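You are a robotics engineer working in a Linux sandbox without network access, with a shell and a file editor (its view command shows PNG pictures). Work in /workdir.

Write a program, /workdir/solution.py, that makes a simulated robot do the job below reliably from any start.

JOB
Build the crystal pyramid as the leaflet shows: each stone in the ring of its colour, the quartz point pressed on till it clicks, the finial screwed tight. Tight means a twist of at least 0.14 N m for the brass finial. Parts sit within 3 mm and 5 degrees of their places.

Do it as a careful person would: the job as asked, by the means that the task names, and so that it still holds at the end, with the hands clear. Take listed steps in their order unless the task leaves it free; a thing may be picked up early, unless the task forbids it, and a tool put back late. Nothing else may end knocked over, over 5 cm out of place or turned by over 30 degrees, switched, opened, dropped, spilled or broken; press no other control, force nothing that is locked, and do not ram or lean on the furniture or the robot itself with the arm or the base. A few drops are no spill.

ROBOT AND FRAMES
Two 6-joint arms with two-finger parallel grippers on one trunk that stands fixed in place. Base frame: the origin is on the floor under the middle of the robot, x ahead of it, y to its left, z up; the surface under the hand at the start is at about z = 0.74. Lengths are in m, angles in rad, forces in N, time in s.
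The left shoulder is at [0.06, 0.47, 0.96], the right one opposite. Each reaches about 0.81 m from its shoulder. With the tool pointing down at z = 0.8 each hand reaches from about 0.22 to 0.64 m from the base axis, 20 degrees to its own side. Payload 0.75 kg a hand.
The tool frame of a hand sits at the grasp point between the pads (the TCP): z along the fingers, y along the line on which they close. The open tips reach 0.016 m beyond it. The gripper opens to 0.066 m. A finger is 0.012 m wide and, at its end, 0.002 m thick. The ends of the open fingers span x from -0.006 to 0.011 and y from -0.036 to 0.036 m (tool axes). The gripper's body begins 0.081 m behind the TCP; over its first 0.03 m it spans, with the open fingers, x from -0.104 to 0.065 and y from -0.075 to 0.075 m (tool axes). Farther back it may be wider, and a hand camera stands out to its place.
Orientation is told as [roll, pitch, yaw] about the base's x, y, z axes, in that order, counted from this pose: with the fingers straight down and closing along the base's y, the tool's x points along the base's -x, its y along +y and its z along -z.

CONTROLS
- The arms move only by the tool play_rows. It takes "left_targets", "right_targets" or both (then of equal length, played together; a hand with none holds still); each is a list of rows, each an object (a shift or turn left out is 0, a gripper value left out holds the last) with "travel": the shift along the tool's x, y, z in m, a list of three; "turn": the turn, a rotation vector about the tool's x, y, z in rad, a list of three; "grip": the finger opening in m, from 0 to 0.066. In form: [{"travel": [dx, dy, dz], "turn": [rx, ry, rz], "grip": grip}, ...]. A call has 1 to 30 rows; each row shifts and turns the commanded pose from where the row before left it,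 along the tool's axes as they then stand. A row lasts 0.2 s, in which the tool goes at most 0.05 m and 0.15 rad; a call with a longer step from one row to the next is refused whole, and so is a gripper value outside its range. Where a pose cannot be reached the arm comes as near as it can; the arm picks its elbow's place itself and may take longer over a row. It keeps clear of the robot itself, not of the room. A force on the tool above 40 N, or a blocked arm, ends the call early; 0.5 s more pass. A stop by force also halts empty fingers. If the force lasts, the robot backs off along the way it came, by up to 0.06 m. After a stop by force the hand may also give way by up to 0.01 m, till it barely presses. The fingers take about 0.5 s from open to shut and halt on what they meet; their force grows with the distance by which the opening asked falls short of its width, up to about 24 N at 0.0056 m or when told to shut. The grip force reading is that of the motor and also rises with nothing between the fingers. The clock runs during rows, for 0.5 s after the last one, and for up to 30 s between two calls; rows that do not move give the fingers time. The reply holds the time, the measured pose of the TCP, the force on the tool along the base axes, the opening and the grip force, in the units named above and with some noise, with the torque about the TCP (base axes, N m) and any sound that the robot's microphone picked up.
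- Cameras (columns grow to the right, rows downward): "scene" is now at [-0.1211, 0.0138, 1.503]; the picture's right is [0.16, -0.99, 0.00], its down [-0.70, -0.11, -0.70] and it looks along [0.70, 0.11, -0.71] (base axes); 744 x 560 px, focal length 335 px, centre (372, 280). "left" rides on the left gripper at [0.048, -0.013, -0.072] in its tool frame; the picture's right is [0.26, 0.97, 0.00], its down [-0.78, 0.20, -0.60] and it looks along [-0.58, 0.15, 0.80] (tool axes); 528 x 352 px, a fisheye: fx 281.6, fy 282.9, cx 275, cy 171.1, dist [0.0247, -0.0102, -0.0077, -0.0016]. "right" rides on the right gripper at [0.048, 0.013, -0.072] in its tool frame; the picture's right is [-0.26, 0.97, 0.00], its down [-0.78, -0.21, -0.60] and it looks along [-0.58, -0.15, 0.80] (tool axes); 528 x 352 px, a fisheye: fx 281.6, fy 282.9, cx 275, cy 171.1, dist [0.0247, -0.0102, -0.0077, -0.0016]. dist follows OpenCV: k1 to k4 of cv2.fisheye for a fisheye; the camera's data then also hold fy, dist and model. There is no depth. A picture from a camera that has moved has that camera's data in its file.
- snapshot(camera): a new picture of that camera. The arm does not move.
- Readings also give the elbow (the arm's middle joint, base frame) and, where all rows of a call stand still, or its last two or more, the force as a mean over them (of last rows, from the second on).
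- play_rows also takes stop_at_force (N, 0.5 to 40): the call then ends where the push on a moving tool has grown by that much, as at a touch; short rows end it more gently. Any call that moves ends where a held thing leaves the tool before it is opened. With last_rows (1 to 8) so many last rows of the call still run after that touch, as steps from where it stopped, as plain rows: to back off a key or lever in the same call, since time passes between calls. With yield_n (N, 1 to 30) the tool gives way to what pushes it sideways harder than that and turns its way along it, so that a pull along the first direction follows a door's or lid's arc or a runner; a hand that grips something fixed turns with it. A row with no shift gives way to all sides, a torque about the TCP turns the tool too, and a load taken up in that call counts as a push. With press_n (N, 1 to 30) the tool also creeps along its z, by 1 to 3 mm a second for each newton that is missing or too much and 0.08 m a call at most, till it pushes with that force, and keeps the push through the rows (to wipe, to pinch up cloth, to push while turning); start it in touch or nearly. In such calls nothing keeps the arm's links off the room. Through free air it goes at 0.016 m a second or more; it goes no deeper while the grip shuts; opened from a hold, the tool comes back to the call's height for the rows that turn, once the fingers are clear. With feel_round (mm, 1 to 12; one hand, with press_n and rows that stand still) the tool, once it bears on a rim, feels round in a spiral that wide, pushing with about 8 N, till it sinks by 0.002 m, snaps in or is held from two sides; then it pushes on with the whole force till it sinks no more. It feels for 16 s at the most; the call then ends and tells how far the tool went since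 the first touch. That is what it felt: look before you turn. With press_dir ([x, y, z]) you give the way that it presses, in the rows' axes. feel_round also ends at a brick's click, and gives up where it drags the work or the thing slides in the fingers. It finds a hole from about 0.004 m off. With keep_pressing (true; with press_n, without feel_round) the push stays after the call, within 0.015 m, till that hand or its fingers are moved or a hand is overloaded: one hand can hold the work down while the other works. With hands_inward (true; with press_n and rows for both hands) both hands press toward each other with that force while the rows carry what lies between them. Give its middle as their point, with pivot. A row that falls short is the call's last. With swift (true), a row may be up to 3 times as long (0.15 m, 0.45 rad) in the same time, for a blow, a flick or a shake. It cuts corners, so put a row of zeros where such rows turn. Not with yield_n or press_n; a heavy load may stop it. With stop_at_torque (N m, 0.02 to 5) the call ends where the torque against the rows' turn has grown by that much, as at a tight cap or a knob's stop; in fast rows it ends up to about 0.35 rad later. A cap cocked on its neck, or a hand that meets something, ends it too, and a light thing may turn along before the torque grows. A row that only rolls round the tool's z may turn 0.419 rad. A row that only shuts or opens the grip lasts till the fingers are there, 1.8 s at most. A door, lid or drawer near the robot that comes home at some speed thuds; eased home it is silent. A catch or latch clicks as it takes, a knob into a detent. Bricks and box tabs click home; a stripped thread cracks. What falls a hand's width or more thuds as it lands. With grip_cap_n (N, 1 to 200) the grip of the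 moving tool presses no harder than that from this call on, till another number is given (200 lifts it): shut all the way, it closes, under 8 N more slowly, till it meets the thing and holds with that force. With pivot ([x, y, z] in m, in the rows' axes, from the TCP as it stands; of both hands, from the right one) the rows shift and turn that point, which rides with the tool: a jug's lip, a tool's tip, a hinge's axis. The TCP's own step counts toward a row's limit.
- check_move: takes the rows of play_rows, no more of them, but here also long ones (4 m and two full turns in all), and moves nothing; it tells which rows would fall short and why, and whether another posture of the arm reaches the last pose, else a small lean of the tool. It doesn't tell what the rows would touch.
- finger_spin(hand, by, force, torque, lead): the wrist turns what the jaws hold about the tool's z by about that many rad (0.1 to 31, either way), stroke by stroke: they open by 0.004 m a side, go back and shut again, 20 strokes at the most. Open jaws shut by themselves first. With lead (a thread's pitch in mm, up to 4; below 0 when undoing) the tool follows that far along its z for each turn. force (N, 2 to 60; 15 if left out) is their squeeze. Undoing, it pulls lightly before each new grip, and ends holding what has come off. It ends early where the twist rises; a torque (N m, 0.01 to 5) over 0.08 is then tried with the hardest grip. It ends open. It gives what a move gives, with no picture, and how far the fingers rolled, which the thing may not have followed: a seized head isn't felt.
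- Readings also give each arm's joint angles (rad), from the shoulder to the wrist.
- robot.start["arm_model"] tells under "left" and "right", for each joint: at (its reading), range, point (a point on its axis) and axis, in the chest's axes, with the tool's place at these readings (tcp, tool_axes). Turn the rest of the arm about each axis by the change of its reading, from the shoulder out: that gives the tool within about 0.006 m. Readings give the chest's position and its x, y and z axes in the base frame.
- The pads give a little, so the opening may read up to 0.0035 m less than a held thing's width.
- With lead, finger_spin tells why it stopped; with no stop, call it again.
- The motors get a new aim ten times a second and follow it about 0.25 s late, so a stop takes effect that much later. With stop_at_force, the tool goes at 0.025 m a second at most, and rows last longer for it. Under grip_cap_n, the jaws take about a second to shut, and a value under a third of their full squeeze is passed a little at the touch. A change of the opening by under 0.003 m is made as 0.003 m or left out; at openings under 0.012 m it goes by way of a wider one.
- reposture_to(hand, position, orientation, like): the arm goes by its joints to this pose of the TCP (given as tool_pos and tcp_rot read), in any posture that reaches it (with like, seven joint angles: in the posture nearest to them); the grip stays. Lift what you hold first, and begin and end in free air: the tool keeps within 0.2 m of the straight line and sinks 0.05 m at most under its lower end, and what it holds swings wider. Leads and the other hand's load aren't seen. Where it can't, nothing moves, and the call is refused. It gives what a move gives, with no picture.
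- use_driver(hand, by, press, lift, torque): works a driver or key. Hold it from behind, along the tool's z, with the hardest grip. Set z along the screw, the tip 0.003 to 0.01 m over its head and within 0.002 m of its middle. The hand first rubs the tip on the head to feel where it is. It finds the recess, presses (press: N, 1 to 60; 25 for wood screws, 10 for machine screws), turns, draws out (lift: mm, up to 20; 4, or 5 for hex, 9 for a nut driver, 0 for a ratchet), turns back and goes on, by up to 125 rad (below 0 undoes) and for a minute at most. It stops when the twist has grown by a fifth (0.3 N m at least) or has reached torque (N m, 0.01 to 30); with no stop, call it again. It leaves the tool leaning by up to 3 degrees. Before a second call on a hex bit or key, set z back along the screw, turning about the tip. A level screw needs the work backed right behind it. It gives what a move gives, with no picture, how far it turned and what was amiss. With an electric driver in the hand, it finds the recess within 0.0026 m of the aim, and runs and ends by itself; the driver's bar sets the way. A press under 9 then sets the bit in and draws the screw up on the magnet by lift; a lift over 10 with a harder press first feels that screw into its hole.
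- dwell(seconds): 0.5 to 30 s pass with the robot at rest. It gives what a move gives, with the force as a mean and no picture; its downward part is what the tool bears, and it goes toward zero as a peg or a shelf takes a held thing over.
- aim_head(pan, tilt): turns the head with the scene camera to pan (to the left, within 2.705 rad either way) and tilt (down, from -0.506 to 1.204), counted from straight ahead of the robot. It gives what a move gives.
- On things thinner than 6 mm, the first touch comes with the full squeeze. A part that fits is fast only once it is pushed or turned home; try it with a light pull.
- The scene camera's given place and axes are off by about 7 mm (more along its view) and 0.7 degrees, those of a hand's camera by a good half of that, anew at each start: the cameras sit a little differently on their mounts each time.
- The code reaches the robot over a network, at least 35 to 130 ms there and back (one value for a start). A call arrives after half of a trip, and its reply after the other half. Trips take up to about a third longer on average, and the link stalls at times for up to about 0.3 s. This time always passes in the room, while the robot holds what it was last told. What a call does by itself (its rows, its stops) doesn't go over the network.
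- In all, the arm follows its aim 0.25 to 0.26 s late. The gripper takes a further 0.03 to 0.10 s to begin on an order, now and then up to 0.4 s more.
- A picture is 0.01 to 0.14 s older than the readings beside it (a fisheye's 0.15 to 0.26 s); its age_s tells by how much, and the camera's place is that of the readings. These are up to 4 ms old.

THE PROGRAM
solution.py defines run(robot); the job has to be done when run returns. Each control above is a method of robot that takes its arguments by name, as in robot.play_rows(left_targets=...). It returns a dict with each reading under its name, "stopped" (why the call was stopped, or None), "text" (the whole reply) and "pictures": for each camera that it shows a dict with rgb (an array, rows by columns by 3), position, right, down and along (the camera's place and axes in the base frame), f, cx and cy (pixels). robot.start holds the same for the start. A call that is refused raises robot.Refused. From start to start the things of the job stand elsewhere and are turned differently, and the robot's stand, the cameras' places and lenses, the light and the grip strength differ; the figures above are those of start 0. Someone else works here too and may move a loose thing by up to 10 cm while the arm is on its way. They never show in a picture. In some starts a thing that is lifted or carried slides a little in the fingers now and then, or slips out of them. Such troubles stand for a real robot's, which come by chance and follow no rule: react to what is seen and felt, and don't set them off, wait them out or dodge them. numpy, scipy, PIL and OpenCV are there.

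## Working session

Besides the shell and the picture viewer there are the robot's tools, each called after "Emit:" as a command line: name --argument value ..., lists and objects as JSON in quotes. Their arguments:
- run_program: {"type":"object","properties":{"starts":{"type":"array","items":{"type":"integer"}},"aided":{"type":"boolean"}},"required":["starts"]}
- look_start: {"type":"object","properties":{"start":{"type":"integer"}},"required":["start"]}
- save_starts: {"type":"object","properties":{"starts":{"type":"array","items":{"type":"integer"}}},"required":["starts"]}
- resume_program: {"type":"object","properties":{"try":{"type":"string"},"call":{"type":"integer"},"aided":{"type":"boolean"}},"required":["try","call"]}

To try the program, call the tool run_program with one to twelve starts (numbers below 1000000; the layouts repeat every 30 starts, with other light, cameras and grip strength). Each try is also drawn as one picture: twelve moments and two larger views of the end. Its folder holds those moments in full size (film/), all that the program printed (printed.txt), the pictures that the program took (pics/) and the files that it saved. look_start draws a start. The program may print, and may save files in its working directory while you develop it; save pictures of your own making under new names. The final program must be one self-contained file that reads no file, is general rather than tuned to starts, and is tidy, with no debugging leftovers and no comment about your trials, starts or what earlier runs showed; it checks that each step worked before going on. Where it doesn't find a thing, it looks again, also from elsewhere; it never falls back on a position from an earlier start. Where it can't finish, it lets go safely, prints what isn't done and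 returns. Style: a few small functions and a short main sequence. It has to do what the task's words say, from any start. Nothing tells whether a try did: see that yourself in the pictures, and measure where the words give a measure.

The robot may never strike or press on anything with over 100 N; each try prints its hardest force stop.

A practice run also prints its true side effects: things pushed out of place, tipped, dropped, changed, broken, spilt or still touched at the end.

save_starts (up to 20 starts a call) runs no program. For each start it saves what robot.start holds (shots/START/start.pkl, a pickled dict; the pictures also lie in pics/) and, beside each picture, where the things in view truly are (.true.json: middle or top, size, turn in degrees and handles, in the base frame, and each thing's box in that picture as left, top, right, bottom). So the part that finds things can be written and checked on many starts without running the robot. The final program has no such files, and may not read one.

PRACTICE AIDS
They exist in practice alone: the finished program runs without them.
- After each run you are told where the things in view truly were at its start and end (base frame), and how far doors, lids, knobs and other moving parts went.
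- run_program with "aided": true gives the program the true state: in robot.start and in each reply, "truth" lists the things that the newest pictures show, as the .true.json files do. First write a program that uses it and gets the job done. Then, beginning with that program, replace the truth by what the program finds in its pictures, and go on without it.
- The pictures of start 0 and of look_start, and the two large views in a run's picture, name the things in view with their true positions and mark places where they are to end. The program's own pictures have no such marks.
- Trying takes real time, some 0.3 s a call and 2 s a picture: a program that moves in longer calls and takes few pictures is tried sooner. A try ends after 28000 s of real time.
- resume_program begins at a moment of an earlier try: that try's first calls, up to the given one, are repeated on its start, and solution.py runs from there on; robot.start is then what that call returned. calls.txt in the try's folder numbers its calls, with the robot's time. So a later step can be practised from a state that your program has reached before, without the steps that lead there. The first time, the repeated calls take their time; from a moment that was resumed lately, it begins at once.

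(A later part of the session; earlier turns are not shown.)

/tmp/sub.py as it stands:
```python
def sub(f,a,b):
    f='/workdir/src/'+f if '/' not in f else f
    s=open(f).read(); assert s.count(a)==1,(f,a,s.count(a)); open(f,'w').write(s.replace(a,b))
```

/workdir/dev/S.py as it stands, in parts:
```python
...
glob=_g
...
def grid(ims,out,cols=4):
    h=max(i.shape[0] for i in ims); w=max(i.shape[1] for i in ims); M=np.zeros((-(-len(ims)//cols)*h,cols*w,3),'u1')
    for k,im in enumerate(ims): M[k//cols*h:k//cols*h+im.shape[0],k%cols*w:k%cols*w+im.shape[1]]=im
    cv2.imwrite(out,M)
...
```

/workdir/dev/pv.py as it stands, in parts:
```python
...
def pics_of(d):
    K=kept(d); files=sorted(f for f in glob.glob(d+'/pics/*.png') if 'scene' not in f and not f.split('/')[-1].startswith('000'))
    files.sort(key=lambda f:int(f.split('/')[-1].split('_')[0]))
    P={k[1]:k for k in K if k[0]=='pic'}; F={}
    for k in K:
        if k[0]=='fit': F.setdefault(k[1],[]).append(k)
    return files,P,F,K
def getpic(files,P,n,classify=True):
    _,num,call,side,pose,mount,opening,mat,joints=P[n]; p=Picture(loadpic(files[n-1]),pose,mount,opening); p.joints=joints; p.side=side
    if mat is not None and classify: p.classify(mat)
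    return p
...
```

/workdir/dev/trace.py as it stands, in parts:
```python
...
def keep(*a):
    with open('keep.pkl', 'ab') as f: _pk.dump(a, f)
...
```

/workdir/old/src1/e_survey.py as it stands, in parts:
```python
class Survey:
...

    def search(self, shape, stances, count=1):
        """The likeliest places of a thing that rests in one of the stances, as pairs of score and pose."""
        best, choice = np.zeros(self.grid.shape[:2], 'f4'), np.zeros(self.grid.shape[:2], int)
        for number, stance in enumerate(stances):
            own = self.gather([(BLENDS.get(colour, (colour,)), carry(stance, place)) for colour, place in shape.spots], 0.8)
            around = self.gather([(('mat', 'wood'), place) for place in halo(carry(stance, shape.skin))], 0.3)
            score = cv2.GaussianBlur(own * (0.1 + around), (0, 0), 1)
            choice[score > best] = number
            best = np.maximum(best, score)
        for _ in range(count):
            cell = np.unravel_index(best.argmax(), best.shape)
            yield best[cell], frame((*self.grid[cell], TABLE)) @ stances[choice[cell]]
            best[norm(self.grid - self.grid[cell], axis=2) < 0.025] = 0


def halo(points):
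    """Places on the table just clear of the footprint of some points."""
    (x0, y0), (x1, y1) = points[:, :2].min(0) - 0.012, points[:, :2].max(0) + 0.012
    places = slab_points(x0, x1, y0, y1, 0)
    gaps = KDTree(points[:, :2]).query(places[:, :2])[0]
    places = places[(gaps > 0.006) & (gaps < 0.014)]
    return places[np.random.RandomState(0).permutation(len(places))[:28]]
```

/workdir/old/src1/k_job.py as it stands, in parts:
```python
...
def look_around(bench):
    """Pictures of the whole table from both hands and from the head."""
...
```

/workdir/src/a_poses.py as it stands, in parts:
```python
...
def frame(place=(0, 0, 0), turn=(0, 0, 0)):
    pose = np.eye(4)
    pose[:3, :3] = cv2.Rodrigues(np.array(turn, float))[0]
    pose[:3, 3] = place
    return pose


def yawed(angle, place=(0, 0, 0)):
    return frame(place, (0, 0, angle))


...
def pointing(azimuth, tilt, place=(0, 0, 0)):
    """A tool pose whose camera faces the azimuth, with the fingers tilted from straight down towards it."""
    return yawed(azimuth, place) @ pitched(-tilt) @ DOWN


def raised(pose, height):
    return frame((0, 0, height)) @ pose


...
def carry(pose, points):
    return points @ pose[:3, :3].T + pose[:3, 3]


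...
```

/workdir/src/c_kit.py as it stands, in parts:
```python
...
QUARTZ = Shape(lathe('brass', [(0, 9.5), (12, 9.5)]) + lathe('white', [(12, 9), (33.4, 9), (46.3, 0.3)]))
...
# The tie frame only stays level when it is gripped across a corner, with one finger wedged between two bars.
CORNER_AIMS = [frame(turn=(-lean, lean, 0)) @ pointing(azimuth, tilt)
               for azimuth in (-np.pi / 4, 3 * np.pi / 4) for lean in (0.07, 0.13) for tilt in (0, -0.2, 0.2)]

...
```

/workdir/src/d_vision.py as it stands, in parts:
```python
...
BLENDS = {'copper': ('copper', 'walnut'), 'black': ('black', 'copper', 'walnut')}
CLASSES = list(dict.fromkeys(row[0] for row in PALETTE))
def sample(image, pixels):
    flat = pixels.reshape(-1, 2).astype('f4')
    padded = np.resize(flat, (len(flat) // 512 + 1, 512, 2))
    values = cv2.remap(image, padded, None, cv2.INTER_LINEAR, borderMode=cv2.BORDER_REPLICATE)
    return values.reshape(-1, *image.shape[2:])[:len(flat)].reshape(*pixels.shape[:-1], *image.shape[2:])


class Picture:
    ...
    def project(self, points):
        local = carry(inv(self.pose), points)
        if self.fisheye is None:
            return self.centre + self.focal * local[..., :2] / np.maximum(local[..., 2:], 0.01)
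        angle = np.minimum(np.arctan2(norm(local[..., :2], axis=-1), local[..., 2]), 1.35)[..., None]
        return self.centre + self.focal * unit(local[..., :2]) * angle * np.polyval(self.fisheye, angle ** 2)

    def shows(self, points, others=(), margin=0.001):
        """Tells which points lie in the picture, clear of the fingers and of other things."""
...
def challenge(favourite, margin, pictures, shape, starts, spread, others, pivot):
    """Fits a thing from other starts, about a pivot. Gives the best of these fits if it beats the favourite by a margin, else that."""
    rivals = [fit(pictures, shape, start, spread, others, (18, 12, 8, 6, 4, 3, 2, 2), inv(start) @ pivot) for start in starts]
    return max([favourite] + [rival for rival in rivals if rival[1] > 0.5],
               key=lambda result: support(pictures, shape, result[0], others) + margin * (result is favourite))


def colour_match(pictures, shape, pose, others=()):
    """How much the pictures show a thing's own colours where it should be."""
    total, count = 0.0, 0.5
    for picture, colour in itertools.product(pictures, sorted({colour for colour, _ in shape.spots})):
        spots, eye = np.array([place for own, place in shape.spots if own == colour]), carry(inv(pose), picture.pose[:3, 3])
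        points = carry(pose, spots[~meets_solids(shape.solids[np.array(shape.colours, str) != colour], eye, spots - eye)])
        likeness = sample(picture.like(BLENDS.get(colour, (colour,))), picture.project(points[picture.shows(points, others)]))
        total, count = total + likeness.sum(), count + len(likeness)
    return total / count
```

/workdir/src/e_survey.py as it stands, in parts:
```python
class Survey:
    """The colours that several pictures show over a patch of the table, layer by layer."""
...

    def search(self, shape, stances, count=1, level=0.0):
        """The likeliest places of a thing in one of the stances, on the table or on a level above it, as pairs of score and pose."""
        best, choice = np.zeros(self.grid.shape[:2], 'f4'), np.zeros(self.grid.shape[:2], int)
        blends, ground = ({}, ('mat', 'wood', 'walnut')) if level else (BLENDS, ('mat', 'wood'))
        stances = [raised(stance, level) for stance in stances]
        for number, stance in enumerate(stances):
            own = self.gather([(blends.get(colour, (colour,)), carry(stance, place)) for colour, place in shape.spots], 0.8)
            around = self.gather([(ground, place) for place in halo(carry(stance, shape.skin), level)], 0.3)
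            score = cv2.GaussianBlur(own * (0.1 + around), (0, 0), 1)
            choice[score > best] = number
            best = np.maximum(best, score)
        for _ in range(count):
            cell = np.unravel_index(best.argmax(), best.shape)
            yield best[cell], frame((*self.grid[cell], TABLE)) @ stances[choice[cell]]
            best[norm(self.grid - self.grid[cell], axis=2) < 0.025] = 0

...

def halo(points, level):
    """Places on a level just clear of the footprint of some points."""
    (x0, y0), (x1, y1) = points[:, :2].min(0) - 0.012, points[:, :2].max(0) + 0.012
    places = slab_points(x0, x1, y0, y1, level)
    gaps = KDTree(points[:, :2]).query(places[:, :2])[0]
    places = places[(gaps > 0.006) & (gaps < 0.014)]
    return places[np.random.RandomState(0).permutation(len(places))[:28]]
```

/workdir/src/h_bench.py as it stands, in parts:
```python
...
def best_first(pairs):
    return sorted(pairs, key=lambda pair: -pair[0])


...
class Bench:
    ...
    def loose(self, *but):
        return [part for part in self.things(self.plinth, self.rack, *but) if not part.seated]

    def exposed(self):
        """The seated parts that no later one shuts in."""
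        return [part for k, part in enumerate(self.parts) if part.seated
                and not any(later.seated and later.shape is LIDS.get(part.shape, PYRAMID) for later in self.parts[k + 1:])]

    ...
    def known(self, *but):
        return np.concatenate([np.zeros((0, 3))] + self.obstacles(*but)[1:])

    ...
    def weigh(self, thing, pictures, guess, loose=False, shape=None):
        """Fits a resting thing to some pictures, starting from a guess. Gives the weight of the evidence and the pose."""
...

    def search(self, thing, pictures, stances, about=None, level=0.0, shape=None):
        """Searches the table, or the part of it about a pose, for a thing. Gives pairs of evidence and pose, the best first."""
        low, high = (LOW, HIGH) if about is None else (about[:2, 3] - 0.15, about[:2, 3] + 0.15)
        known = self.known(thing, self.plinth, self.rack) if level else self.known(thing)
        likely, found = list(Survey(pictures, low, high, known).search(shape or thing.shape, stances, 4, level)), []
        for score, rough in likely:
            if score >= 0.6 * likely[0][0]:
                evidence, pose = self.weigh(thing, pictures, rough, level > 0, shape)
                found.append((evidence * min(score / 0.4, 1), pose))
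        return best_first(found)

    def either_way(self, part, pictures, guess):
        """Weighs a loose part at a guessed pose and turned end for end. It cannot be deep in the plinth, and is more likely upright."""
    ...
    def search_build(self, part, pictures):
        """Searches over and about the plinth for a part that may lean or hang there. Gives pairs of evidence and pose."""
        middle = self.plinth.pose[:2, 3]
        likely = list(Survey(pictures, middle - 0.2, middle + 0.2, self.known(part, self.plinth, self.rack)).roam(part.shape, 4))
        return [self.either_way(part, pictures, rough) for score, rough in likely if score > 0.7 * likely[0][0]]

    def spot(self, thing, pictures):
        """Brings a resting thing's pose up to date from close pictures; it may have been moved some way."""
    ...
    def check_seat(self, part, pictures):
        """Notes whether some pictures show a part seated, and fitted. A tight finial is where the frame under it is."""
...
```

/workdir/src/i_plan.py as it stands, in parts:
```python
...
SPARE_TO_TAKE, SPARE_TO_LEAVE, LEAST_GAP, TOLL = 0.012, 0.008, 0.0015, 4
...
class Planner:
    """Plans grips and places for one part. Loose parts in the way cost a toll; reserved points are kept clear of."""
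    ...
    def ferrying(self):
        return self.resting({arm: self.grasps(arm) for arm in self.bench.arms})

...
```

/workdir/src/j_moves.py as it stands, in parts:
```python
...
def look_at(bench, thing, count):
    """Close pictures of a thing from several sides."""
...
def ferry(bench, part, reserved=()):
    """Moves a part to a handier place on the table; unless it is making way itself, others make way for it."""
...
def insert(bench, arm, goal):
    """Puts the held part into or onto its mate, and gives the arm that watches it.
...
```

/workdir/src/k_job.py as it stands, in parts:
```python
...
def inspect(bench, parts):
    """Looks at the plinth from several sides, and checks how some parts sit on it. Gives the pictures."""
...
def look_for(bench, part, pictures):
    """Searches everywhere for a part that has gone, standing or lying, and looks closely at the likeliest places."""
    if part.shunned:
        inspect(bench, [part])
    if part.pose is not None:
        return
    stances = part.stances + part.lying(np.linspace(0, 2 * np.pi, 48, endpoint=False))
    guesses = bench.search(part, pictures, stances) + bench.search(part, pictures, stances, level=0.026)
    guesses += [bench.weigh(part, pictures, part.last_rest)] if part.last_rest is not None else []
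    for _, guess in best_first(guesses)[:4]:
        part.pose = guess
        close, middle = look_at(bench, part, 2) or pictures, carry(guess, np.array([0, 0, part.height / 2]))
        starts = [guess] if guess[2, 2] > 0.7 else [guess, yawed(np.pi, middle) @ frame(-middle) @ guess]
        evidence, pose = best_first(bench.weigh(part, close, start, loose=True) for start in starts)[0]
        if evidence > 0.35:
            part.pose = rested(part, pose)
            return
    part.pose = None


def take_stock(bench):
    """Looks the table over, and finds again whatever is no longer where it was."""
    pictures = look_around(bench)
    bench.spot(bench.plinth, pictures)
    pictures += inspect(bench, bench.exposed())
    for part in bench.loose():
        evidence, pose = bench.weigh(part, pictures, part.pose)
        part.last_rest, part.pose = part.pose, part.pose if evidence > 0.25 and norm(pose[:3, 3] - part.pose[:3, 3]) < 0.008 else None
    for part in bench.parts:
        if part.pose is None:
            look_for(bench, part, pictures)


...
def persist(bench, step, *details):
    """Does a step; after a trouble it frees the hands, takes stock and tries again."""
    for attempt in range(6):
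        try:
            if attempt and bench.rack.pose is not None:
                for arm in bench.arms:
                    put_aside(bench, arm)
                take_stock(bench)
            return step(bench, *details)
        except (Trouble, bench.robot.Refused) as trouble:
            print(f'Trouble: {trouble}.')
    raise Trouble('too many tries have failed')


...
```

```bash
cd /workdir && cat src/a_poses.py | head -100; cat dev/roam_test.py; cat dev/dry.py | head -120; cat dev/m.sh
```

```text
"""Builds the crystal pyramid.

Lengths are in metres unless a table says millimetres; poses are 4x4 matrices in the base frame.
"""
import collections
import contextlib
import copy
import itertools

import cv2
import numpy as np
from numpy.linalg import inv, norm
from scipy.linalg import block_diag
from scipy.ndimage import gaussian_filter, map_coordinates
from scipy.optimize import least_squares
from scipy.spatial import KDTree
from scipy.spatial.transform import Rotation

TABLE = 0.74
MM = 0.001
DOWN = np.diag([-1.0, 1, -1, 1])


class Trouble(Exception):
    """A step did not work."""


# ---------------------------------------------------------------------------------------------- poses

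def frame(place=(0, 0, 0), turn=(0, 0, 0)):
    pose = np.eye(4)
    pose[:3, :3] = cv2.Rodrigues(np.array(turn, float))[0]
    pose[:3, 3] = place
    return pose


def yawed(angle, place=(0, 0, 0)):
    return frame(place, (0, 0, angle))


def pitched(angle, place=(0, 0, 0)):
    return frame(place, (0, angle, 0))


def pointing(azimuth, tilt, place=(0, 0, 0)):
    """A tool pose whose camera faces the azimuth, with the fingers tilted from straight down towards it."""
    return yawed(azimuth, place) @ pitched(-tilt) @ DOWN


def raised(pose, height):
    return frame((0, 0, height)) @ pose


def screw(pose):
    """The shift and the rotation vector of a pose, as six numbers."""
    return np.r_[pose[:3, 3], Rotation.from_matrix(pose[:3, :3]).as_rotvec()]


def between(start, end, step):
    """Poses along the straight way from start to end, a step or less apart."""
    change = screw(inv(start) @ end)
    count = int(max(norm(change[:3]), 0.15 * norm(change[3:])) / step) + 1
    return [start @ frame(change[:3] * k / count, change[3:] * k / count) for k in range(1, count + 1)]


def carry(pose, points):
    return points @ pose[:3, :3].T + pose[:3, 3]


def unit(vectors):
    return vectors / np.maximum(norm(vectors, axis=-1, keepdims=True), 1e-12)


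def heading(vector):
    return np.arctan2(vector[1], vector[0])


def turns(count, span=2 * np.pi):
    return [yawed(span * k / count) for k in range(count)]


def ring(radius, count):
    angles = (np.arange(count) + 0.5) * 2 * np.pi / count
    return radius * np.c_[np.cos(angles), np.sin(angles), np.zeros(count)]


def fourfold(x, y, z=0.0):
    return [carry(turn, np.array([x, y, z])) for turn in turns(4)]


import sys; sys.path.insert(0,'/workdir/dev')
from pv import *
import restore as RS
CASES=[('018_start139',802,'pyramid frame'),('018_start149',717,'tie frame'),('018_start149',830,'tie frame'),('015_start103',725,'tie frame'),('015_start110',484,'purple stone'),('015_start118',573,'pink stone'),
 ('015_start92',376,'tall post'),('015_start92',445,'tall post'),('015_start95',275,'tall post'),('017_start127',381,'tall post'),('018_start143',351,'quartz point'),('018_start139',453,'purple stone')]
def case(run,call,name):
    d='/workdir/runs/'+run; files,P,F,K=pics_of(d); st=[k for k in K if k[0]=='state' and k[2]=='take_stock' and k[1]<=call][-1]
    b=RS.restore(d,st[1]); first=[int(l.split()[0]) for l in open(d+'/notes.txt') if ' look_for ' in l and int(l.split()[0])>=st[1]][0]
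    ns=[n for n in P if st[1]<P[n][2]<=first]; pics=[getpic(files,P,n) for n in ns]
    for n,p in zip(ns,pics):
        if n in F: p.pose=F[n][0][6]
    same=[p for p in b.parts if p.name==name]; part=next((p for p in same if p.pose is None),None) or next(p for p in same if not p.fitted); part.pose=None
    return b,part,pics
if __name__=='__main__':
    ims=[]
    for c in [CASES[int(a)] for a in sys.argv[1:]] or CASES:
        b,part,pics=case(*c); t=time.time(); ab=b.plinth.pose[:2,3]
        found=list(Survey(pics,ab-0.2,ab+0.2,b.known(part,b.plinth,b.rack)).roam(part.shape,4)); t=time.time()-t
        W=[b.either_way(part,pics,pose) for s,pose in found]
        print(c,len(pics),'%.1fs'%t,' | '.join('%.2f>%.2f z%.0f t%.0f'%(s,e,p[2,3]*1e3,np.degrees(np.arccos(p[2,2]))) for (s,p0),(e,p) in zip(found,W)))
        e,p=best_first(W)[0]; ims+=[draw(q,[(part.shape,p)],270,1.4,gamma=0.8) for q in pics[-3::2]]
    grid(ims,'/tmp/v.png',6)
import sys; sys.path.insert(0,'/workdir/dev')
from S import *
class R: pass
def mk(L,offsets=None):
    r=R(); r.start=readlog('/workdir/runs/010_start30')[0][3]; b=Bench(r); b.mat,b.clutter,poses=L[:3]
    c=b.clutter; b.clutter=np.r_[OWN_BODY,c[c[:,0]>0.2]]; b.arms[0].left_bound=max(b.mat[2,1]+0.27,0.6)
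    for t,p in zip([b.plinth,b.rack]+b.parts,poses): t.pose=p
    if len(L)>3:
        for a,o in zip(b.arms,L[3]): a.offsets=o
    return b
def tilt(plan): return '%d%s'%(round(np.degrees(np.arcsin(-plan.grasp[2,0]))),'' )
def clear(b,P,plan,route,out):
    parts,res=P.in_the_way(plan,route)
    for p in parts: out.append('<'+p.name[:3]); fer(b,p,out,res); out[-1]+='>'
def fer(b,p,out,res=()):
    P=Planner(b,p,np.inf if res else 4,res); f=P.ferrying()
    if not f.arm: out.append('F-INF'+str(p.pose[:2,3])); return False
    clear(b,P,f,[f.goal],out) if not res else 0
    out.append('F%s%.1f/%s'%(f.arm.name[0],f.cost,tilt(f))); p.pose=f.goal; return True
def dry(b):
    P=Planner(b,b.plinth,4); pl=P.sliding(b.arms[0]); out=[]
    if pl.arm: clear(b,P,pl,pl.goal[3:],out); b.put(b.plinth,pl.goal[-1]); out.append('S%.1f/%s'%(pl.cost,tilt(pl)))
    else: out.append('NOSLIDE')
    out.append('r=%.2f %s'%(norm((b.plinth.pose[:3,3]-shoulder(1))[:2]),b.plinth.pose[:2,3]))
    for p in b.parts:
        out.append('|'+p.name[:2]); ideal=Planner(b,p).seating(True).cost
        for patience in (4.5,6,8,50):
            pl=Planner(b,p).seating()
            if pl.cost<ideal+patience or not fer(b,p,out): break
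        out.append('%s%.1f/%s'%('R' if pl.arm and pl.arm.side<0 else '',pl.cost,tilt(pl) if pl.arm else '')); p.fitted=p.seated=True; b.put(b.plinth,b.plinth.pose)
    return ' '.join(out).replace(' |','|')
def topview(b,extra=(),out=None,sc=900):
    im=np.full((int(.75*sc),int(1.3*sc),3),255,'u1'); f=lambda P:np.c_[(0.7-P[:,1])*sc,(0.85-P[:,0])*sc].astype(int)
    cv2.polylines(im,[f(b.mat)],True,(0,160,0),1)
    for s in (1,-1):
        for r in (0.48,0.58): cv2.circle(im,tuple(f(shoulder(s)[None])[0].tolist()),int(r*sc),(220,220,220),1)
    for P,c in [(b.clutter,(120,120,120))]+[(t.skin,(0,0,200) if t in b.parts else (0,90,150)) for t in b.things()]+[(e,(255,120,0)) for e in extra]:
        for u,v in f(P): cv2.circle(im,(int(u),int(v)),0,c,-1)
    for t in b.parts:
        if t.pose is not None and t.shape not in RACKED: cv2.putText(im,t.name[:3],tuple(f(t.pose[None,:3,3])[0].tolist()),0,0.45,(0,0,0),1)
    if out: cv2.imwrite(out,im)
    return im
if __name__=='__main__':
    LAY=pickle.load(open(sys.argv[1],'rb')); keys=list(LAY)[int(sys.argv[2])::2] if len(sys.argv)==3 else [k for k in LAY if str(k%30) in sys.argv[3:]][int(sys.argv[2])::2]
    for s in keys: t0=time.time(); print(s%30,dry(mk(LAY[s])),round(time.time()-t0),flush=True)
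#!/bin/bash
# compact notes: dev/m.sh RUN_startS from to [lines]
N=4000 dev/n.sh $1 $2 $3 | grep -v "put_aside\|stops so far" | awk '/fit #/{k=$4" "$5; if(k!=p){c=0}; p=k; c++; if(c>'${C:-1}') next} {print}' | cut -c1-${W:-140} | tail -${4:-25}
```

```bash
cd /workdir && cat dev/sub.py; cat dev/restore.py; sed -n 1,60p dev/pv.py; cat dev/build.py; cat dev/trace.py; ls /tmp/*.pkl dev/*.pkl 2>/dev/null | head -20
```

```text
def sub(f,a,b):
    f='/workdir/src/'+f if '/' not in f else f
    s=open(f).read(); assert s.count(a)==1,(f,a,s.count(a)); open(f,'w').write(s.replace(a,b))
import sys; sys.path.insert(0,'/workdir/dev')
from S import *
import dry
def restore(d,call):
    K=[k for k in kept(d) if k[0]=='state']; k=[k for k in K if k[1]<=call][-1]; st=k[4]; print(k[1:4])
    r=dry.R(); r.start=readlog(d)[0][3]; b=Bench(r); b.__dict__.update(st['bench'])
    for a,x in zip(b.arms,st['arms']): a.__dict__.update(x)
    for p,x in zip([b.plinth,b.rack]+b.parts,st['parts']):
        p.__dict__.update(x)
        if 'seated' not in x: p.seated=p.fitted
    return b
if __name__=='__main__':
    b=restore('/workdir/runs/015_start92',454)
    p=[p for p in b.parts if not p.fitted][0]; print(p.name, inv(b.plinth.pose)@p.pose*1e3, b.plinth.pose[:3,3])
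    P=Planner(b,p); arm=b.arms[0]; sp=P.space(arm,SPARE_TO_TAKE)
    names=['clutter']+[t.name for t in b.things(p)]+['table']
    for extra,grip in P.grips(arm):
        best=[]
        for t in turns(24):
            pose=p.pose@t@grip
            if abs(pose[2,1])>0.35 or pose[2,2]>-0.5: continue
            g=sp.gaps_on_the_way(pose); best.append((round(g.min()*1e3,1),names[g.argmin()],round(arm.slack(pose),2)))
        print(round(np.degrees(np.arcsin(-grip[2,0]))),round(extra,1),best)
    dry.topview(b,out='/tmp/v.png')
"""pv.py run numbers... : draws traced fits on the hand pictures"""
import sys; sys.path.insert(0,'/workdir/dev')
from S import *
SH={k:v for k,v in globals().items() if isinstance(v,Shape)}; SH.update(STONE)
def pics_of(d):
    K=kept(d); files=sorted(f for f in glob.glob(d+'/pics/*.png') if 'scene' not in f and not f.split('/')[-1].startswith('000'))
    files.sort(key=lambda f:int(f.split('/')[-1].split('_')[0]))
    P={k[1]:k for k in K if k[0]=='pic'}; F={}
    for k in K:
        if k[0]=='fit': F.setdefault(k[1],[]).append(k)
    return files,P,F,K
def getpic(files,P,n,classify=True):
    _,num,call,side,pose,mount,opening,mat,joints=P[n]; p=Picture(loadpic(files[n-1]),pose,mount,opening); p.joints=joints; p.side=side
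    if mat is not None and classify: p.classify(mat)
    return p
if __name__=='__main__':
    d='/workdir/runs/'+sys.argv[1]; files,P,F,K=pics_of(d); ims=[]; opts=dict(a.split('=') for a in sys.argv[2:] if '=' in a)
    sc=float(opts.get('s',1.5)); box=int(opts.get('box',0))
    for n in [int(a) for a in sys.argv[2:] if '=' not in a]:
        p=getpic(files,P,n,False); last={}
        for f in F.get(n,[]):
            if f[2] not in last or f[5]>last[f[2]][5]-0.02: last[f[2]]=f
            p.pose=f[6]
        items=[(SH[k],f[4]) for k,f in last.items() if not(box and k=='PLINTH' and len(last)>1)]
        im=draw(p,[] if 'raw' in opts and not box else items,box or None,sc,gamma=float(opts.get('g',0.8))); cv2.putText(im,str(n),(5,18),0,0.6,(0,255,255),2); ims.append(im)
    grid(ims,'/tmp/v.png',int(opts.get('c',2)))
import sys,glob
TRACED="\nTRACED = 'get_bearings calibrate look_around fit_part ferry pick set_down insert take_stock look_for put_aside post_watcher screw_tight click_home inspect straighten check_landing wring'.split()\n"
def source(): return ''.join(open(f).read() for f in sorted(glob.glob('/workdir/src/*.py')))
def traced(extra=''): return source()+extra+TRACED+open('/workdir/dev/trace.py').read()
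if __name__=='__main__':
    open('/workdir/solution.py','w').write((source() if sys.argv[1:]==['final'] else traced(''.join(open(f).read() for f in sys.argv[1:]))).rstrip()+'\n')


# ---- development tracing (not part of the final program)
import pickle as _pk, time as _tm, traceback as _tb
np.set_printoptions(suppress=True, linewidth=250, precision=1)
_D = {'n': 0, 't': 0, 'depth': 0, 'pic': 0, 'bench': None}
def note(*a):
    with open('notes.txt', 'a') as f: print('%4d %5.0f' % (_D['n'], _D['t']), ' ' * _D['depth'], *[round(float(x), 2) if isinstance(x, (float, np.floating)) else x for x in a], file=f)
def keep(*a):
    with open('keep.pkl', 'ab') as f: _pk.dump(a, f)
class _Log:
    def __init__(s, robot):
        s._r, s.start, s.Refused = robot, robot.start, robot.Refused
        s._put('start', {}, robot.start)
    def _put(s, name, kw, o):
        d = {k: v for k, v in o.items() if k != 'pictures'}; _D['t'] = d.get('t', _D['t'])
        with open('log.pkl', 'ab') as f: _pk.dump((_D['n'], name, kw, d), f)
    def __getattr__(s, name):
        def call(**kw):
            try: o = getattr(s._r, name)(**kw)
            except s.Refused as e: note('REFUSED', name, e); raise
            _D['n'] += 1; s._put(name, kw, o)
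            odd = {k: v for k, v in o.items() if not k.startswith(('left_', 'right_', 'chest', 'head pan')) and k not in ('t', 'text', 'pictures', 'truth') and v and 'joints allow' not in k and 'changed by as much' not in str(v) and 'it sank' not in str(v)}
            opts = {k: v for k, v in kw.items() if k in ('press_n', 'feel_round', 'stop_at_force', 'stop_at_torque')}
            if odd and name != 'snapshot': note('>', name, opts, odd)
            return o
        return call
def _short(x):
    if isinstance(x, (Part, Arm)): return x.name
    if isinstance(x, Plan): return 'plan(%.1f %s %s)' % (x.cost, x.arm and x.arm.name, None if x.grasp is None else round(np.degrees(np.arcsin(-x.grasp[2, 0]))))
    if isinstance(x, np.ndarray) and x.shape == (4, 4): return str(np.round(x[:3, 3] * 1e3).astype(int))
    if isinstance(x, (bool, str)): return str(x)
    return ''
def _wrap(name):
    f = globals()[name]
    def g(*a, **k):
        quiet = False
        if not quiet: note(name, *[s for s in map(_short, a) if s], _short(a[2].pose) if name == 'pick' else '')
        _D['depth'] += 1
        try: r = f(*a, **k)
        except Trouble as e:
            if not hasattr(e, 'told'): note('TROUBLE', e); e.told = 1
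            raise
        finally: _D['depth'] -= 1
        if quiet: note(name, _short(r))
        return r
    globals()[name] = g
for _n in TRACED:
    if _n in globals(): _wrap(_n)
_NAMES = {id(v): k for k, v in list(globals().items()) if isinstance(v, Shape)}; _NAMES.update({id(v): k for k, v in STONE.items()})
_fit, _picture, _plumb, _grip, _binit, _search, _check_seat, _solve = fit, Arm.picture, Arm.plumb, Arm.grip, Bench.__init__, Bench.search, Bench.check_seat, solve_offsets
def fit(pictures, shape, pose, spread, others=(), *a, **k):
    r = _fit(pictures, shape, pose, spread, others, *a, **k); p = pictures[0]
    if len(pictures) <= 3 and hasattr(p, 'number') and id(shape) in _NAMES:
        for p in pictures: keep('fit', getattr(p, 'number', 0), _NAMES[id(shape)], pose, r[0], r[1], p.pose, [(_NAMES.get(id(o.shape)), o.pose) for o in others], spread)
        if getattr(p, 'number', 0) >= _D['pic'] - 1: note('fit', '#%d' % p.number, _NAMES[id(shape)], 'q%.2f' % r[1], 'c%.2f' % colour_match(pictures, shape, r[0], others), screw(inv(pose) @ r[0]) * 1e3)
    return r
def _pic(s):
    p = _picture(s); _D['pic'] += 1; p.number = _D['pic']; keep('pic', p.number, _D['n'], s.side, p.pose, s.mount, s.opening, s.mat, s.joints); return p
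def _z(s): return (s.load.pose[2, 3] - TABLE) * 1e3 if s.load else ((s.pose @ PAD)[2, 3] - TABLE) * 1e3
def _pl(s, goal, step=0.02, **k):
    r = _plumb(s, goal, step, **k); miss = (s.pose @ PAD - goal @ PAD)[:3, 3] * 1e3
    keep('plumb', _D['n'], s.side, goal, s.pose, step, k, r)
    if k: note('touch', 'MET' if r else '', miss, 'z', _z(s), np.array(s.reply[s.name + '_ft_force']))
    return r
def _pressing(name):
    f = getattr(Arm, name)
    def g(s, *a, **k):
        before = s.pose; r = f(s, *a, **k)
        note('pressed' if name != 'roll' else 'rolled', name, a, r or '', (s.pose - before)[:3, 3] * 1e3, 'z', _z(s), np.array(s.reply[s.name + '_ft_force']), 'j6 %.2f T %.2f gf %.0f' % (s.joints[5], s.reply[s.name + '_torque'][2], s.reply[s.name + '_gripper_force']), s.heard); return r
    setattr(Arm, name, g)
for _n in ('feel', 'push', 'roll'): _pressing(_n)
def _gr(s, o, *a, **k):
    r = _grip(s, o, *a, **k)
    if o == 0: note('grip', s.opening * 1e3)
    return r
def _bi(s, robot): _binit(s, robot); _D['bench'] = s
def _se(s, thing, *a, **k):
    r = _search(s, thing, *a, **k); note('search', thing.name, k.get('level', ''), *['%.2f@%s%s' % (e, _short(p), '' if p[2, 2] > 0.7 else 'L') for e, p in r]); return r
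def _ins(s, part, *a):
    _check_seat(s, part, *a)
    note('check_seat', part.name, 'FITTED' if part.fitted else 'SEATED' if part.seated else 'NONE' if part.pose is None else 'LOOSE', '' if part.pose is None else screw(inv(s.plinth.pose @ part.seat) @ part.pose) * 1e3)
_near = Bench.near_seat
def _ns(s, part, seat, pictures, *a):
    r = _near(s, part, seat, pictures, *a)
    if a and r is not None: note('gap', (r[2, 3] - (s.plinth.pose @ part.seat)[2, 3]) * 1e3)
    return r
Bench.near_seat = _ns
def solve_offsets(arms, sightings, plinths):
    r = _solve(arms, sightings, plinths); E = np.array([screw(inv(a.pose_at(j) @ a.lens @ seen) @ r[k]) for a, j, k, seen, _ in sightings]) * 1e3
    note('solved', len(sightings), 'rms', np.sqrt((E ** 2).mean(0)), 'lens', np.array([norm((a.lens - a.mount)[:3, 3]) * 1e3 for a in arms])); return r
Arm.picture, Arm.plumb, Arm.grip, Bench.__init__, Bench.search, Bench.check_seat = _pic, _pl, _gr, _bi, _se, _ins
def _plan_note(name):
    f = getattr(Planner, name)
    def g(s, *a, **k):
        r = f(s, *a, **k); note(name, s.part.name, 'ideal' if k else '', _short(r)); return r
    setattr(Planner, name, g)
for _n in ('seating', 'resting', 'sliding'): _plan_note(_n)
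def _state():
    b = _D['bench']
    return dict(bench={k: v for k, v in b.__dict__.items() if k not in ('robot', 'arms', 'plinth', 'rack', 'parts', 'sightings', 'roof')},
                arms=[{k: v for k, v in a.__dict__.items() if k not in ('robot', 'reply', 'load')} for a in b.arms],
                parts=[{k: v for k, v in p.__dict__.items() if k in ('pose', 'last_rest', 'shunned', 'fitted', 'fast', 'seated')} for p in [b.plinth, b.rack] + b.parts],
                sightings=[(s[0].side, *s[1:]) for s in b.sightings])
def _checkpoint(name):
    f = globals()[name]
    def g(*a, **k): keep('state', _D['n'], name, _short(a[-1]), _state()); return f(*a, **k)
    globals()[name] = g
for _n in ('fit_part', 'take_stock'): _checkpoint(_n)
_run = run
def run(robot):
    try: _run(_Log(robot))
    except Exception: note(_tb.format_exc()); print(_tb.format_exc()[-300:])
    keep('state', _D['n'], 'end', '', _state()); note('END cpu', _tm.process_time())
/tmp/d7.pkl
/tmp/deck.pkl
/tmp/e10.pkl
/tmp/held0.pkl
/tmp/held1.pkl
/tmp/ims.pkl
/tmp/moves.pkl
/tmp/panels.pkl
/tmp/riv.pkl
/tmp/rows.pkl
/tmp/s10.pkl
/tmp/sight22.pkl
/tmp/sight25.pkl
/tmp/sight7.pkl
/tmp/st.pkl
dev/ba.pkl
dev/cal10.pkl
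dev/finger.pkl
dev/found10.pkl
dev/lay.pkl
```

```bash
cd /workdir && cat > /tmp/e1.py <<'EOF'
import sys; sys.path.insert(0,'/workdir/dev')
from sub import sub
sub('k_job.py','''bench.search(part, pictures, stances) + bench.search(part, pictures, stances, level=0.026)''','''bench.search(part, pictures, stances) + bench.search_build(part, pictures)''')
sub('k_job.py','''        close, middle = look_at(bench, part, 2) or pictures, carry(guess, np.array([0, 0, part.height / 2]))
        starts = [guess] if guess[2, 2] > 0.7 else [guess, yawed(np.pi, middle) @ frame(-middle) @ guess]
        evidence, pose = best_first(bench.weigh(part, close, start, loose=True) for start in starts)[0]
''','''        evidence, pose = bench.either_way(part, look_at(bench, part, 2) or pictures, guess)
''')
sub('k_job.py','''    """Looks the table over, and finds again whatever is no longer where it was."""
    pictures = look_around(bench)
    bench.spot(bench.plinth, pictures)
    pictures += inspect(bench, bench.exposed())
    for part in bench.loose():
        evidence, pose = bench.weigh(part, pictures, part.pose)
        part.last_rest, part.pose = part.pose, part.pose if evidence > 0.25 and norm(pose[:3, 3] - part.pose[:3, 3]) < 0.008 else None
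    for part in bench.parts:
        if part.pose is None:
            look_for(bench, part, pictures)
''','''    """Looks the table over, finds again whatever is no longer where it was, and takes off what has fallen on the plinth."""
    pictures = look_around(bench)
    bench.spot(bench.plinth, pictures)
    close = inspect(bench, [])
    for part in bench.loose():
        evidence, pose = bench.weigh(part, pictures + close, part.pose)
        part.last_rest, part.pose = part.pose, part.pose if evidence > 0.25 and norm(pose[:3, 3] - part.pose[:3, 3]) < 0.008 else None
    for part in bench.parts[::-1]:
        if part in bench.exposed():
            bench.check_seat(part, close)
        if part.pose is None:
            look_for(bench, part, pictures + close)
        if part in bench.fallen() and Planner(bench, part, TOLL).ferrying().arm:
            ferry(bench, part)
            return take_stock(bench)
''')
sub('h_bench.py','''    def exposed(self):''','''    def fallen(self):
        """The loose parts that lie on or over the plinth."""
        return [part for part in self.loose() if np.abs(carry(inv(self.plinth.pose), part.skin)[:, :2]).max(1).min() < 0.09]

    def exposed(self):''')
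sub('h_bench.py','''stances, about=None, level=0.0, shape=None):''','''stances, about=None, shape=None):''')
sub('h_bench.py','''        known = self.known(thing, self.plinth, self.rack) if level else self.known(thing)
        likely, found = list(Survey(pictures, low, high, known).search(shape or thing.shape, stances, 4, level)), []
''','''        likely, found = list(Survey(pictures, low, high, self.known(thing)).search(shape or thing.shape, stances, 4)), []
''')
sub('h_bench.py','''self.weigh(thing, pictures, rough, level > 0, shape)''','''self.weigh(thing, pictures, rough, shape=shape)''')
sub('e_survey.py','''    def search(self, shape, stances, count=1, level=0.0):
        """The likeliest places of a thing in one of the stances, on the table or on a level above it, as pairs of score and pose."""
        best, choice = np.zeros(self.grid.shape[:2], 'f4'), np.zeros(self.grid.shape[:2], int)
        blends, ground = ({}, ('mat', 'wood', 'walnut')) if level else (BLENDS, ('mat', 'wood'))
        stances = [raised(stance, level) for stance in stances]
''','''    def search(self, shape, stances, count=1):
        """The likeliest places of a thing in one of the stances on the table, as pairs of score and pose."""
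        best, choice = np.zeros(self.grid.shape[:2], 'f4'), np.zeros(self.grid.shape[:2], int)
''')
sub('e_survey.py','''(blends.get(colour''','''(BLENDS.get(colour''')
sub('e_survey.py','''[(ground, place) for place in halo(carry(stance, shape.skin), level)]''','''[(('mat', 'wood'), place) for place in halo(carry(stance, shape.skin))]''')
sub('e_survey.py','''def halo(points, level):
    """Places on a level just clear''','''def halo(points):
    """Places on the table just clear''')
sub('e_survey.py','''y0, y1, level)''','''y0, y1, 0)''')
sub('d_vision.py','''    return max([favourite] + [rival for rival in rivals if rival[1] > 0.5],
''','''    least_match = 0.8 * colour_match(pictures, shape, favourite[0], others)
    return max([favourite] + [rival for rival in rivals if rival[1] > 0.5 and colour_match(pictures, shape, rival[0], others) >= least_match],
''')
sub('k_job.py','range(6):\n        try:','range(10):\n        try:')
sub('c_kit.py','''CORNER_AIMS = [frame(turn=(-lean, lean, 0)) @ pointing(azimuth, tilt)
               for azimuth in (-np.pi / 4, 3 * np.pi / 4) for lean in (0.07, 0.13) for tilt in (0, -0.2, 0.2)]''','''CORNER_AIMS = [frame(turn=(-lean, lean, 0)) @ pointing(azimuth, 0) for azimuth in (-np.pi / 4, 3 * np.pi / 4) for lean in (0.07, 0.13)]''')
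EOF
python3 /tmp/e1.py && python3 dev/build.py && cat dev/S.py | head -30; (timeout 560 python3 dev/dry.py dev/lay.pkl 0 > /tmp/dry0.txt 2>&1 & timeout 560 python3 dev/dry.py dev/lay.pkl 1 > /tmp/dry1.txt 2>&1; wait); cat /tmp/dry0.txt /tmp/dry1.txt | sed 's/|sp.*|ti/ ... |ti/' | cut -c1-200
```

```text
import glob as _g, pickle, json, sys, time
for _f in sorted(_g.glob('/workdir/src/*.py')): exec(compile(open(_f).read(),_f,'exec'))
np.set_printoptions(precision=2,suppress=True,linewidth=200)
glob=_g
def loadpic(f):
    f=f[:-4] if f.endswith('.png') else f
    p=json.load(open(f+'.json')); p['rgb']=cv2.imread(f+'.png')[...,::-1].copy(); return p
def campose(p):
    T=np.eye(4); T[:3,:3]=Rotation.from_matrix(np.array([p['right'],p['down'],p['along']]).T).as_matrix(); T[:3,3]=p['position']; return T
def draw(pic,items,box=None,scale=3,others=(),gamma=1):
    im=cv2.resize((255*(pic.rgb[...,::-1]/255.)**gamma).astype('u1'),None,fx=scale,fy=scale,interpolation=cv2.INTER_CUBIC); allp=[]
    for shape,pose in items:
        P,uv,nr,b=outline(pic,shape,pose,others); allp.append(uv)
        for (u,v),k in zip((uv+.5)*scale-.5,b): cv2.circle(im,(int(round(u)),int(round(v))),0 if scale<3 else 1,(255,255,0) if k else (0,255,0),-1)
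    if box:
        uv=np.concatenate(allp); c=(uv.min(0)+uv.max(0))/2*scale if len(uv) else np.array([0.,0]); im=cv2.getRectSubPix(im,(box,box),tuple(np.round(c)))
    return im
def grid(ims,out,cols=4):
    h=max(i.shape[0] for i in ims); w=max(i.shape[1] for i in ims); M=np.zeros((-(-len(ims)//cols)*h,cols*w,3),'u1')
    for k,im in enumerate(ims): M[k//cols*h:k//cols*h+im.shape[0],k%cols*w:k%cols*w+im.shape[1]]=im
    cv2.imwrite(out,M)
def readlog(d):
    out=[]
    with open(d+'/log.pkl','rb') as f:
        while True:
            try: out.append(pickle.load(f))
            except EOFError: return out
def kept(d):
    out=[]
    with open(d+'/keep.pkl','rb') as f:
0 <dis Fl2.2/10> <qua Fl2.0/0> S0.6/0 r=0.49 [0.34 0.07] ... |ti R3.4/0|py R2.7/-20|fi Fr6.6/10 3.6/0 40
2 <qua Fl1.8/-10> <pin Fl1.8/0> S0.4/0 r=0.48 [0.42 0.17] ... |ti <pyr Fl7.9/-45> Fr7.9/0 4.6/0|py 1.0/0|fi Fr6.6/30 2.3/0 40
4 <coi Fl2.1/0> <blu Fl2.2/-10> <pur Fl2.1/-10> S0.8/-10 r=0.45 [0.38 0.15] ... |ti R4.6/0|py Fr5.0/-10 1.2/10|fi Fr4.1/10 1.8/0 42
6 <dis Fl2.5/0> S0.6/-10 r=0.48 [0.35 0.09] ... |ti R3.5/0|py R3.3/-20|fi Fr5.9/10 3.0/0 38
8 <qua Fl1.9/0> <pur Fl2.1/0> <gre Fl2.4/-10> S0.9/0 r=0.45 [0.43 0.21] ... |ti Fr3.0/0 4.3/0|py Fr5.9/20 1.3/-10|fi Fr4.3/10 2.2/0 38
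10 <dis Fl2.7/10> <coi Fl1.8/-10> <pur Fl3.0/-10> <gre Fl2.1/0> S1.0/-10 r=0.47 [0.34 0.1 ] ... |ti R3.5/0|py R3.3/-20|fi Fr4.9/-10 2.9/0 43
12 S0.4/0 r=0.49 [0.41 0.13] ... |ti R4.7/0|py 4.1/-30|fi Fr6.7/30 2.0/0 34
14 <dis Fl2.5/0> S0.5/0 r=0.43 [0.36 0.16] ... |ti R4.8/0|py 1.9/20|fi 4.8/0 32
16 <dis Fl2.5/0> <coi Fl2.4/-10> <fin Fl4.9/30> S1.7/30 r=0.48 [0.37 0.1 ] ... |ti R3.5/0|py R3.7/-30|fi 1.5/0 45
18 <dis Fl2.1/0> <coi Fl3.6/-20> <qua Fl2.2/0> S0.9/10 r=0.45 [0.34 0.12] ... |ti R3.5/0|py R3.8/-30|fi Fr4.1/10 2.2/0 49
20 <dis Fl2.1/0> <coi Fr3.8/10> <pin Fl2.1/-10> <pur Fl2.4/0> S1.3/-20 r=0.43 [0.4 0.2] ... |ti Fr2.6/0 4.4/0|py Fr4.2/-10 1.2/10|fi Fr3.5/10 1.5/0 46
22 <dis Fl2.5/10> <qua Fl2.3/10> S0.4/0 r=0.49 [0.34 0.07] ... |ti R3.6/0|py R2.7/-20|fi Fr6.9/10 4.4/0 42
24 <pur Fl1.9/0> <pyr Fl3.4/10> S0.5/0 r=0.45 [0.35 0.13] ... |ti R4.0/0|py 1.0/0|fi Fr3.6/-10 2.2/0 40
1 <blu Fl2.0/0> <pur Fl2.2/-10> S0.9/-10 r=0.46 [0.39 0.15] ... |ti R4.8/0|py Fr4.7/10 1.2/10|fi Fr3.8/-10 1.8/0 40
3 <dis Fl2.8/-10> <blu Fl2.0/-10> <pur Fl2.3/-10> S1.3/-10 r=0.43 [0.38 0.18] ... |ti Fr3.1/0 5.0/0|py Fr3.6/-10 1.2/10|fi Fr3.3/-10 1.4/0 44
5 <coi Fl2.3/0> <pin Fl2.0/-10> <fin Fl3.2/10> S0.7/0 r=0.44 [0.34 0.13] ... |ti R3.8/0|py R4.1/-30|fi 1.3/0 34
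7 <dis Fl2.5/10> S0.3/0 r=0.49 [0.34 0.07] ... |ti R3.5/0|py R2.7/20|fi Fr6.9/10 4.2/0 36
9 S0.4/0 r=0.41 [0.39 0.21] ... |ti Fr5.5/0 3.7/0|py 3.6/-20|fi Fr3.3/10 1.4/0 38
11 <qua Fl2.6/-10> <blu Fl2.1/10> <gre Fl2.1/0> S2.0/0 r=0.44 [0.33 0.12] ... |ti R3.6/0|py R3.8/-30|fi Fr3.8/10 2.3/0 39
13 <pur Fl2.2/-10> S0.5/0 r=0.47 [0.34 0.09] ... |ti R3.4/0|py R3.0/-20|fi Fr6.0/20 4.6/0 36
15 <coi Fl1.9/0> <qua Fl2.1/0> <pin Fl1.8/-10> <pyr Fl2.9/-10> S1.6/-10 r=0.46 [0.39 0.15] ... |ti R5.6/0|py 1.0/0|fi Fr3.3/-10 1.7/0 40
17 <dis Fl2.0/-10> <pin Fl2.4/0> <pyr Fl5.8/30> S0.9/-10 r=0.47 [0.34 0.09] ... |ti R3.5/0|py 1.1/0|fi Fr5.9/20 4.0/0 41
19 <blu Fl2.0/0> S0.6/-10 r=0.46 [0.34 0.11] ... |ti R3.5/0|py 3.3/30|fi Fr4.5/10 3.0/0 41
21 <dis Fl1.9/0> S0.7/0 r=0.45 [0.34 0.12] ... |ti R3.8/0|py R3.8/-30|fi 3.9/0 34
23 <dis Fl2.2/-10> <coi Fl2.4/-10> <gre Fl2.1/0> S0.6/-10 r=0.47 [0.34 0.1 ] ... |ti R3.4/0|py 2.9/-20|fi Fr4.7/10 2.9/0 46
25 <qua Fl2.3/10> <pur Fl2.3/0> S0.4/0 r=0.46 [0.34 0.11] ... |ti R3.5/0|py 3.6/-30|fi Fr5.8/20 2.8/0 48
```

```bash
cd /workdir && (timeout 300 python3 dev/dry.py dev/lay.pkl 0 26 27 28 29 > /tmp/dry0.txt 2>&1 & timeout 300 python3 dev/dry.py dev/lay.pkl 1 26 27 28 29 > /tmp/dry1.txt 2>&1; wait); cat /tmp/dry0.txt /tmp/dry1.txt | sed 's/|sp.*|ti/ ... |ti/' | cut -c1-200
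cat > dev/qcol.py <<'EOF'
import sys; sys.path.insert(0,'/workdir/dev')
from pv import *
R=[]
for d in sorted(glob.glob('/workdir/runs/01[5-9]_start*')+glob.glob('/workdir/runs/02*_start*')):
    if not glob.glob(d+'/keep.pkl'): continue
    files,P,F,K=pics_of(d); done=0
    for n in sorted(F):
        f=[f for f in F[n] if f[2]=='QUARTZ' and f[5]>0.55]
        if not f or n not in P or done>=3: continue
        f=f[-1]; p=getpic(files,P,n); p.pose=f[6]; mat=P[n][7]
        spots=np.array([pl for c,pl in QUARTZ.spots if c=='white']); pts=carry(f[4],spots); pts=pts[p.shows(pts)]
        if len(pts)<3: continue
        logs=np.log((cv2.GaussianBlur(p.rgb.astype('f4'),(0,0),0.6)+6)/(mat+6)).astype('f4'); tr=logs@np.array([[1,1,.5],[0,-2,.5],[-1,1,0]],'f4')
        T=sample(tr,p.project(pts)); L=sample(p.likeness.astype('f4'),p.project(pts)).mean(0)/255
        R.append((d[-12:],n,T,f[4][2,3])); done+=1
        if done==1: print(d[-12:],n,'z%.0f'%(f[4][2,3]*1e3-740),np.median(T,0),T.std(0),'c%.2f'%colour_match([p],QUARTZ,f[4]),' '.join('%s%.2f'%(c,l) for c,l in zip(CLASSES,L) if l>0.1))
pickle.dump(R,open('/tmp/qcol.pkl','wb'))
EOF
python3 dev/qcol.py | cut -c1-150 | tail -45
```

```text
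26 <pin Fl2.2/-10> S0.4/0 r=0.47 [0.39 0.13] ... |ti R4.2/0|py 4.4/30|fi Fr3.7/10 2.3/0 41
28 <dis Fl2.6/0> <coi Fl2.1/-10> <blu Fl2.4/0> <pur Fl2.9/10> <fin Fl5.7/20> S2.3/40 r=0.43 [0.43 0.26] ... |ti Fr2.6/0 4.1/0|py Fr6.4/20 1.2/10|fi 1.9/0 45
27 <coi Fl1.9/0> <qua Fl2.5/10> <pur Fl1.9/0> S0.6/-10 r=0.43 [0.39 0.18] ... |ti Fr2.8/0 4.2/0|py Fr3.8/-10 1.2/10|fi Fr3.5/10 1.4/0 46
29 <qua Fl2.0/0> <pur Fl2.1/-10> S0.7/0 r=0.48 [0.43 0.17] ... |ti F-INF[ 0.72 -0.21] inf/|py 4.3/-30|fi Fl3.2/20 1.4/0 39
015_start103 45 z-0 [-0.04  0.13 -0.17] [0.06 0.02 0.06] c0.87 white0.91
015_start106 51 z-0 [-0.03  0.15 -0.19] [0.05 0.03 0.06] c0.83 white0.87
015_start110 54 z-0 [-0.02  0.12  0.14] [0.01 0.02 0.06] c0.93 white0.97
015_start114 48 z-0 [ 0.    0.14 -0.27] [0.1  0.04 0.09] c0.59 mat0.13 white0.62
015_start118 60 z-0 [-0.1   0.16  0.06] [0.05 0.01 0.12] c0.92 white0.97
/015_start90 26 z-0 [-0.04  0.14 -0.11] [0.02 0.02 0.1 ] c0.88 white0.93
/015_start91 68 z-0 [-0.    0.13  0.15] [0.04 0.02 0.1 ] c0.91 white0.96
/015_start92 23 z-0 [ 0.04  0.1  -0.1 ] [0.04 0.02 0.07] c0.79 mat0.11 white0.83
/015_start95 48 z-0 [ 0.02  0.14 -0.25] [0.03 0.02 0.1 ] c0.82 white0.86
/015_start99 38 z-0 [-0.05  0.11 -0.01] [0.01 0.02 0.08] c0.93 white0.97
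017_start123 70 z-0 [-0.07  0.12 -0.12] [0.03 0.03 0.08] c0.81 mat0.15 white0.81
017_start124 57 z-0 [-0.11  0.12 -0.21] [0.04 0.03 0.19] c0.90 white0.91
017_start126 59 z-0 [-0.04  0.11  0.25] [0.06 0.01 0.05] c0.92 white0.97
017_start127 57 z-0 [-0.03  0.12  0.03] [0.02 0.02 0.1 ] c0.88 white0.93
017_start128 23 z-0 [-0.06  0.15 -0.14] [0.03 0.03 0.08] c0.85 white0.88
017_start130 71 z-0 [-0.03  0.15 -0.43] [0.07 0.02 0.08] c0.74 black0.12 white0.78
017_start131 23 z-0 [-0.06  0.14  0.1 ] [0.03 0.01 0.07] c0.94 white0.98
017_start132 45 z-0 [-0.08  0.14 -0.15] [0.06 0.04 0.18] c0.78 mat0.13 white0.78
017_start134 65 z0 [ 0.03  0.12 -0.19] [0.04 0.02 0.13] c0.75 white0.76
017_start135 26 z-0 [0.03 0.11 0.01] [0.02 0.01 0.07] c0.89 white0.94
017_start137 65 z-0 [ 0.02  0.15 -0.26] [0.07 0.03 0.08] c0.72 white0.76
017_start138 29 z-0 [-0.09  0.15  0.09] [0.03 0.03 0.06] c0.92 white0.97
018_start124 55 z-0 [-0.11  0.13 -0.2 ] [0.04 0.02 0.18] c0.90 white0.91
018_start127 46 z-0 [-0.02  0.12  0.04] [0.02 0.02 0.1 ] c0.91 white0.95
018_start139 49 z-0 [-0.01  0.1  -0.04] [0.01 0.02 0.18] c0.92 white0.95
018_start141 62 z80 [ 0.16  0.09 -0.82] [0.08 0.03 0.4 ] c0.46 walnut0.25 black0.40 white0.27
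018_start142 26 z-0 [ 0.05  0.11 -0.34] [0.02 0.03 0.12] c0.68 mat0.19 white0.65
018_start143 72 z-0 [-0.06  0.16 -0.03] [0.04 0.03 0.07] c0.90 white0.95
018_start145 24 z24 [ 0.15  0.12 -0.54] [0.05 0.02 0.16] c0.21 walnut0.52 black0.31
018_start146 53 z-0 [ 0.01  0.13 -0.34] [0.08 0.03 0.09] c0.71 white0.72
018_start147 26 z-0 [ 0.03  0.13 -0.17] [0.07 0.05 0.12] c0.68 mat0.22 white0.68
018_start149 23 z-0 [-0.04  0.15 -0.12] [0.02 0.01 0.05] c0.93 white0.97
018_start154 55 z-0 [-0.09  0.15 -0.25] [0.06 0.04 0.17] c0.90 white0.92
018_start157 50 z-0 [-0.01  0.11  0.02] [0.03 0.02 0.12] c0.82 mat0.13 white0.83
```

```bash
cd /workdir && cat dev/ties.py | head -40; python3 dev/ties.py 2>&1 | cut -c1-200 | tail -50
```

```text
import sys; sys.path.insert(0,'/workdir/dev')
from S import *
import re
for d in sorted(sum([glob.glob('/workdir/runs/%s_start*'%r) for r in sys.argv[1:]],[])):
    L={l[0]:l for l in readlog(d)}; lines=open(d+'/notes.txt').read().split('\n'); K=kept(d); PL={k[1]:k for k in K if k[0]=='plumb'}
    for i,l in enumerate(lines):
        w=l.split()
        if len(w)>4 and w[2]=='pick' and w[4]=='tie':
            a=w[3]; g=None; out=''; z=''; fits=[]; tie=None
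            for m in lines[i+1:]:
                v=m.split()
                if len(v)<3: break
                if v[2]=='touch' and g is None: z=m.split(' z ')[1].split()[0]; last=int(v[0]); miss=re.search(r'\[(.*?)\]',m).group(1)
                if v[2]=='grip' and g is None: g=int(v[0])
                if 'TROUBLE' in m: out=m.split('TROUBLE')[1][-22:]; e=int(v[0]); break
                if v[2] in('pick','check_seat') and g: out=' '.join(v[2:6]); e=int(v[0]); break
            if g is None: continue
            goal=PL[last][3]; pose=PL[last][4]
            ws=[round(L[j][3][a+'_width']*1e3,1) for j in range(g,e+1) if a+'_width' in L[j][3]]; ws=[x for x in ws if x<20]
            print(d[-12:].replace('start',''),a[0],'gf%.0f'%L[g][3][a+'_gripper_force'],'tilt %5.1f lean %5.1f'%(np.degrees(pose[2,0]),np.degrees(pose[2,1])),'z',z[:3],'miss',' '.join(miss.split()),'w',ws[:3],ws[-1:],out)
```

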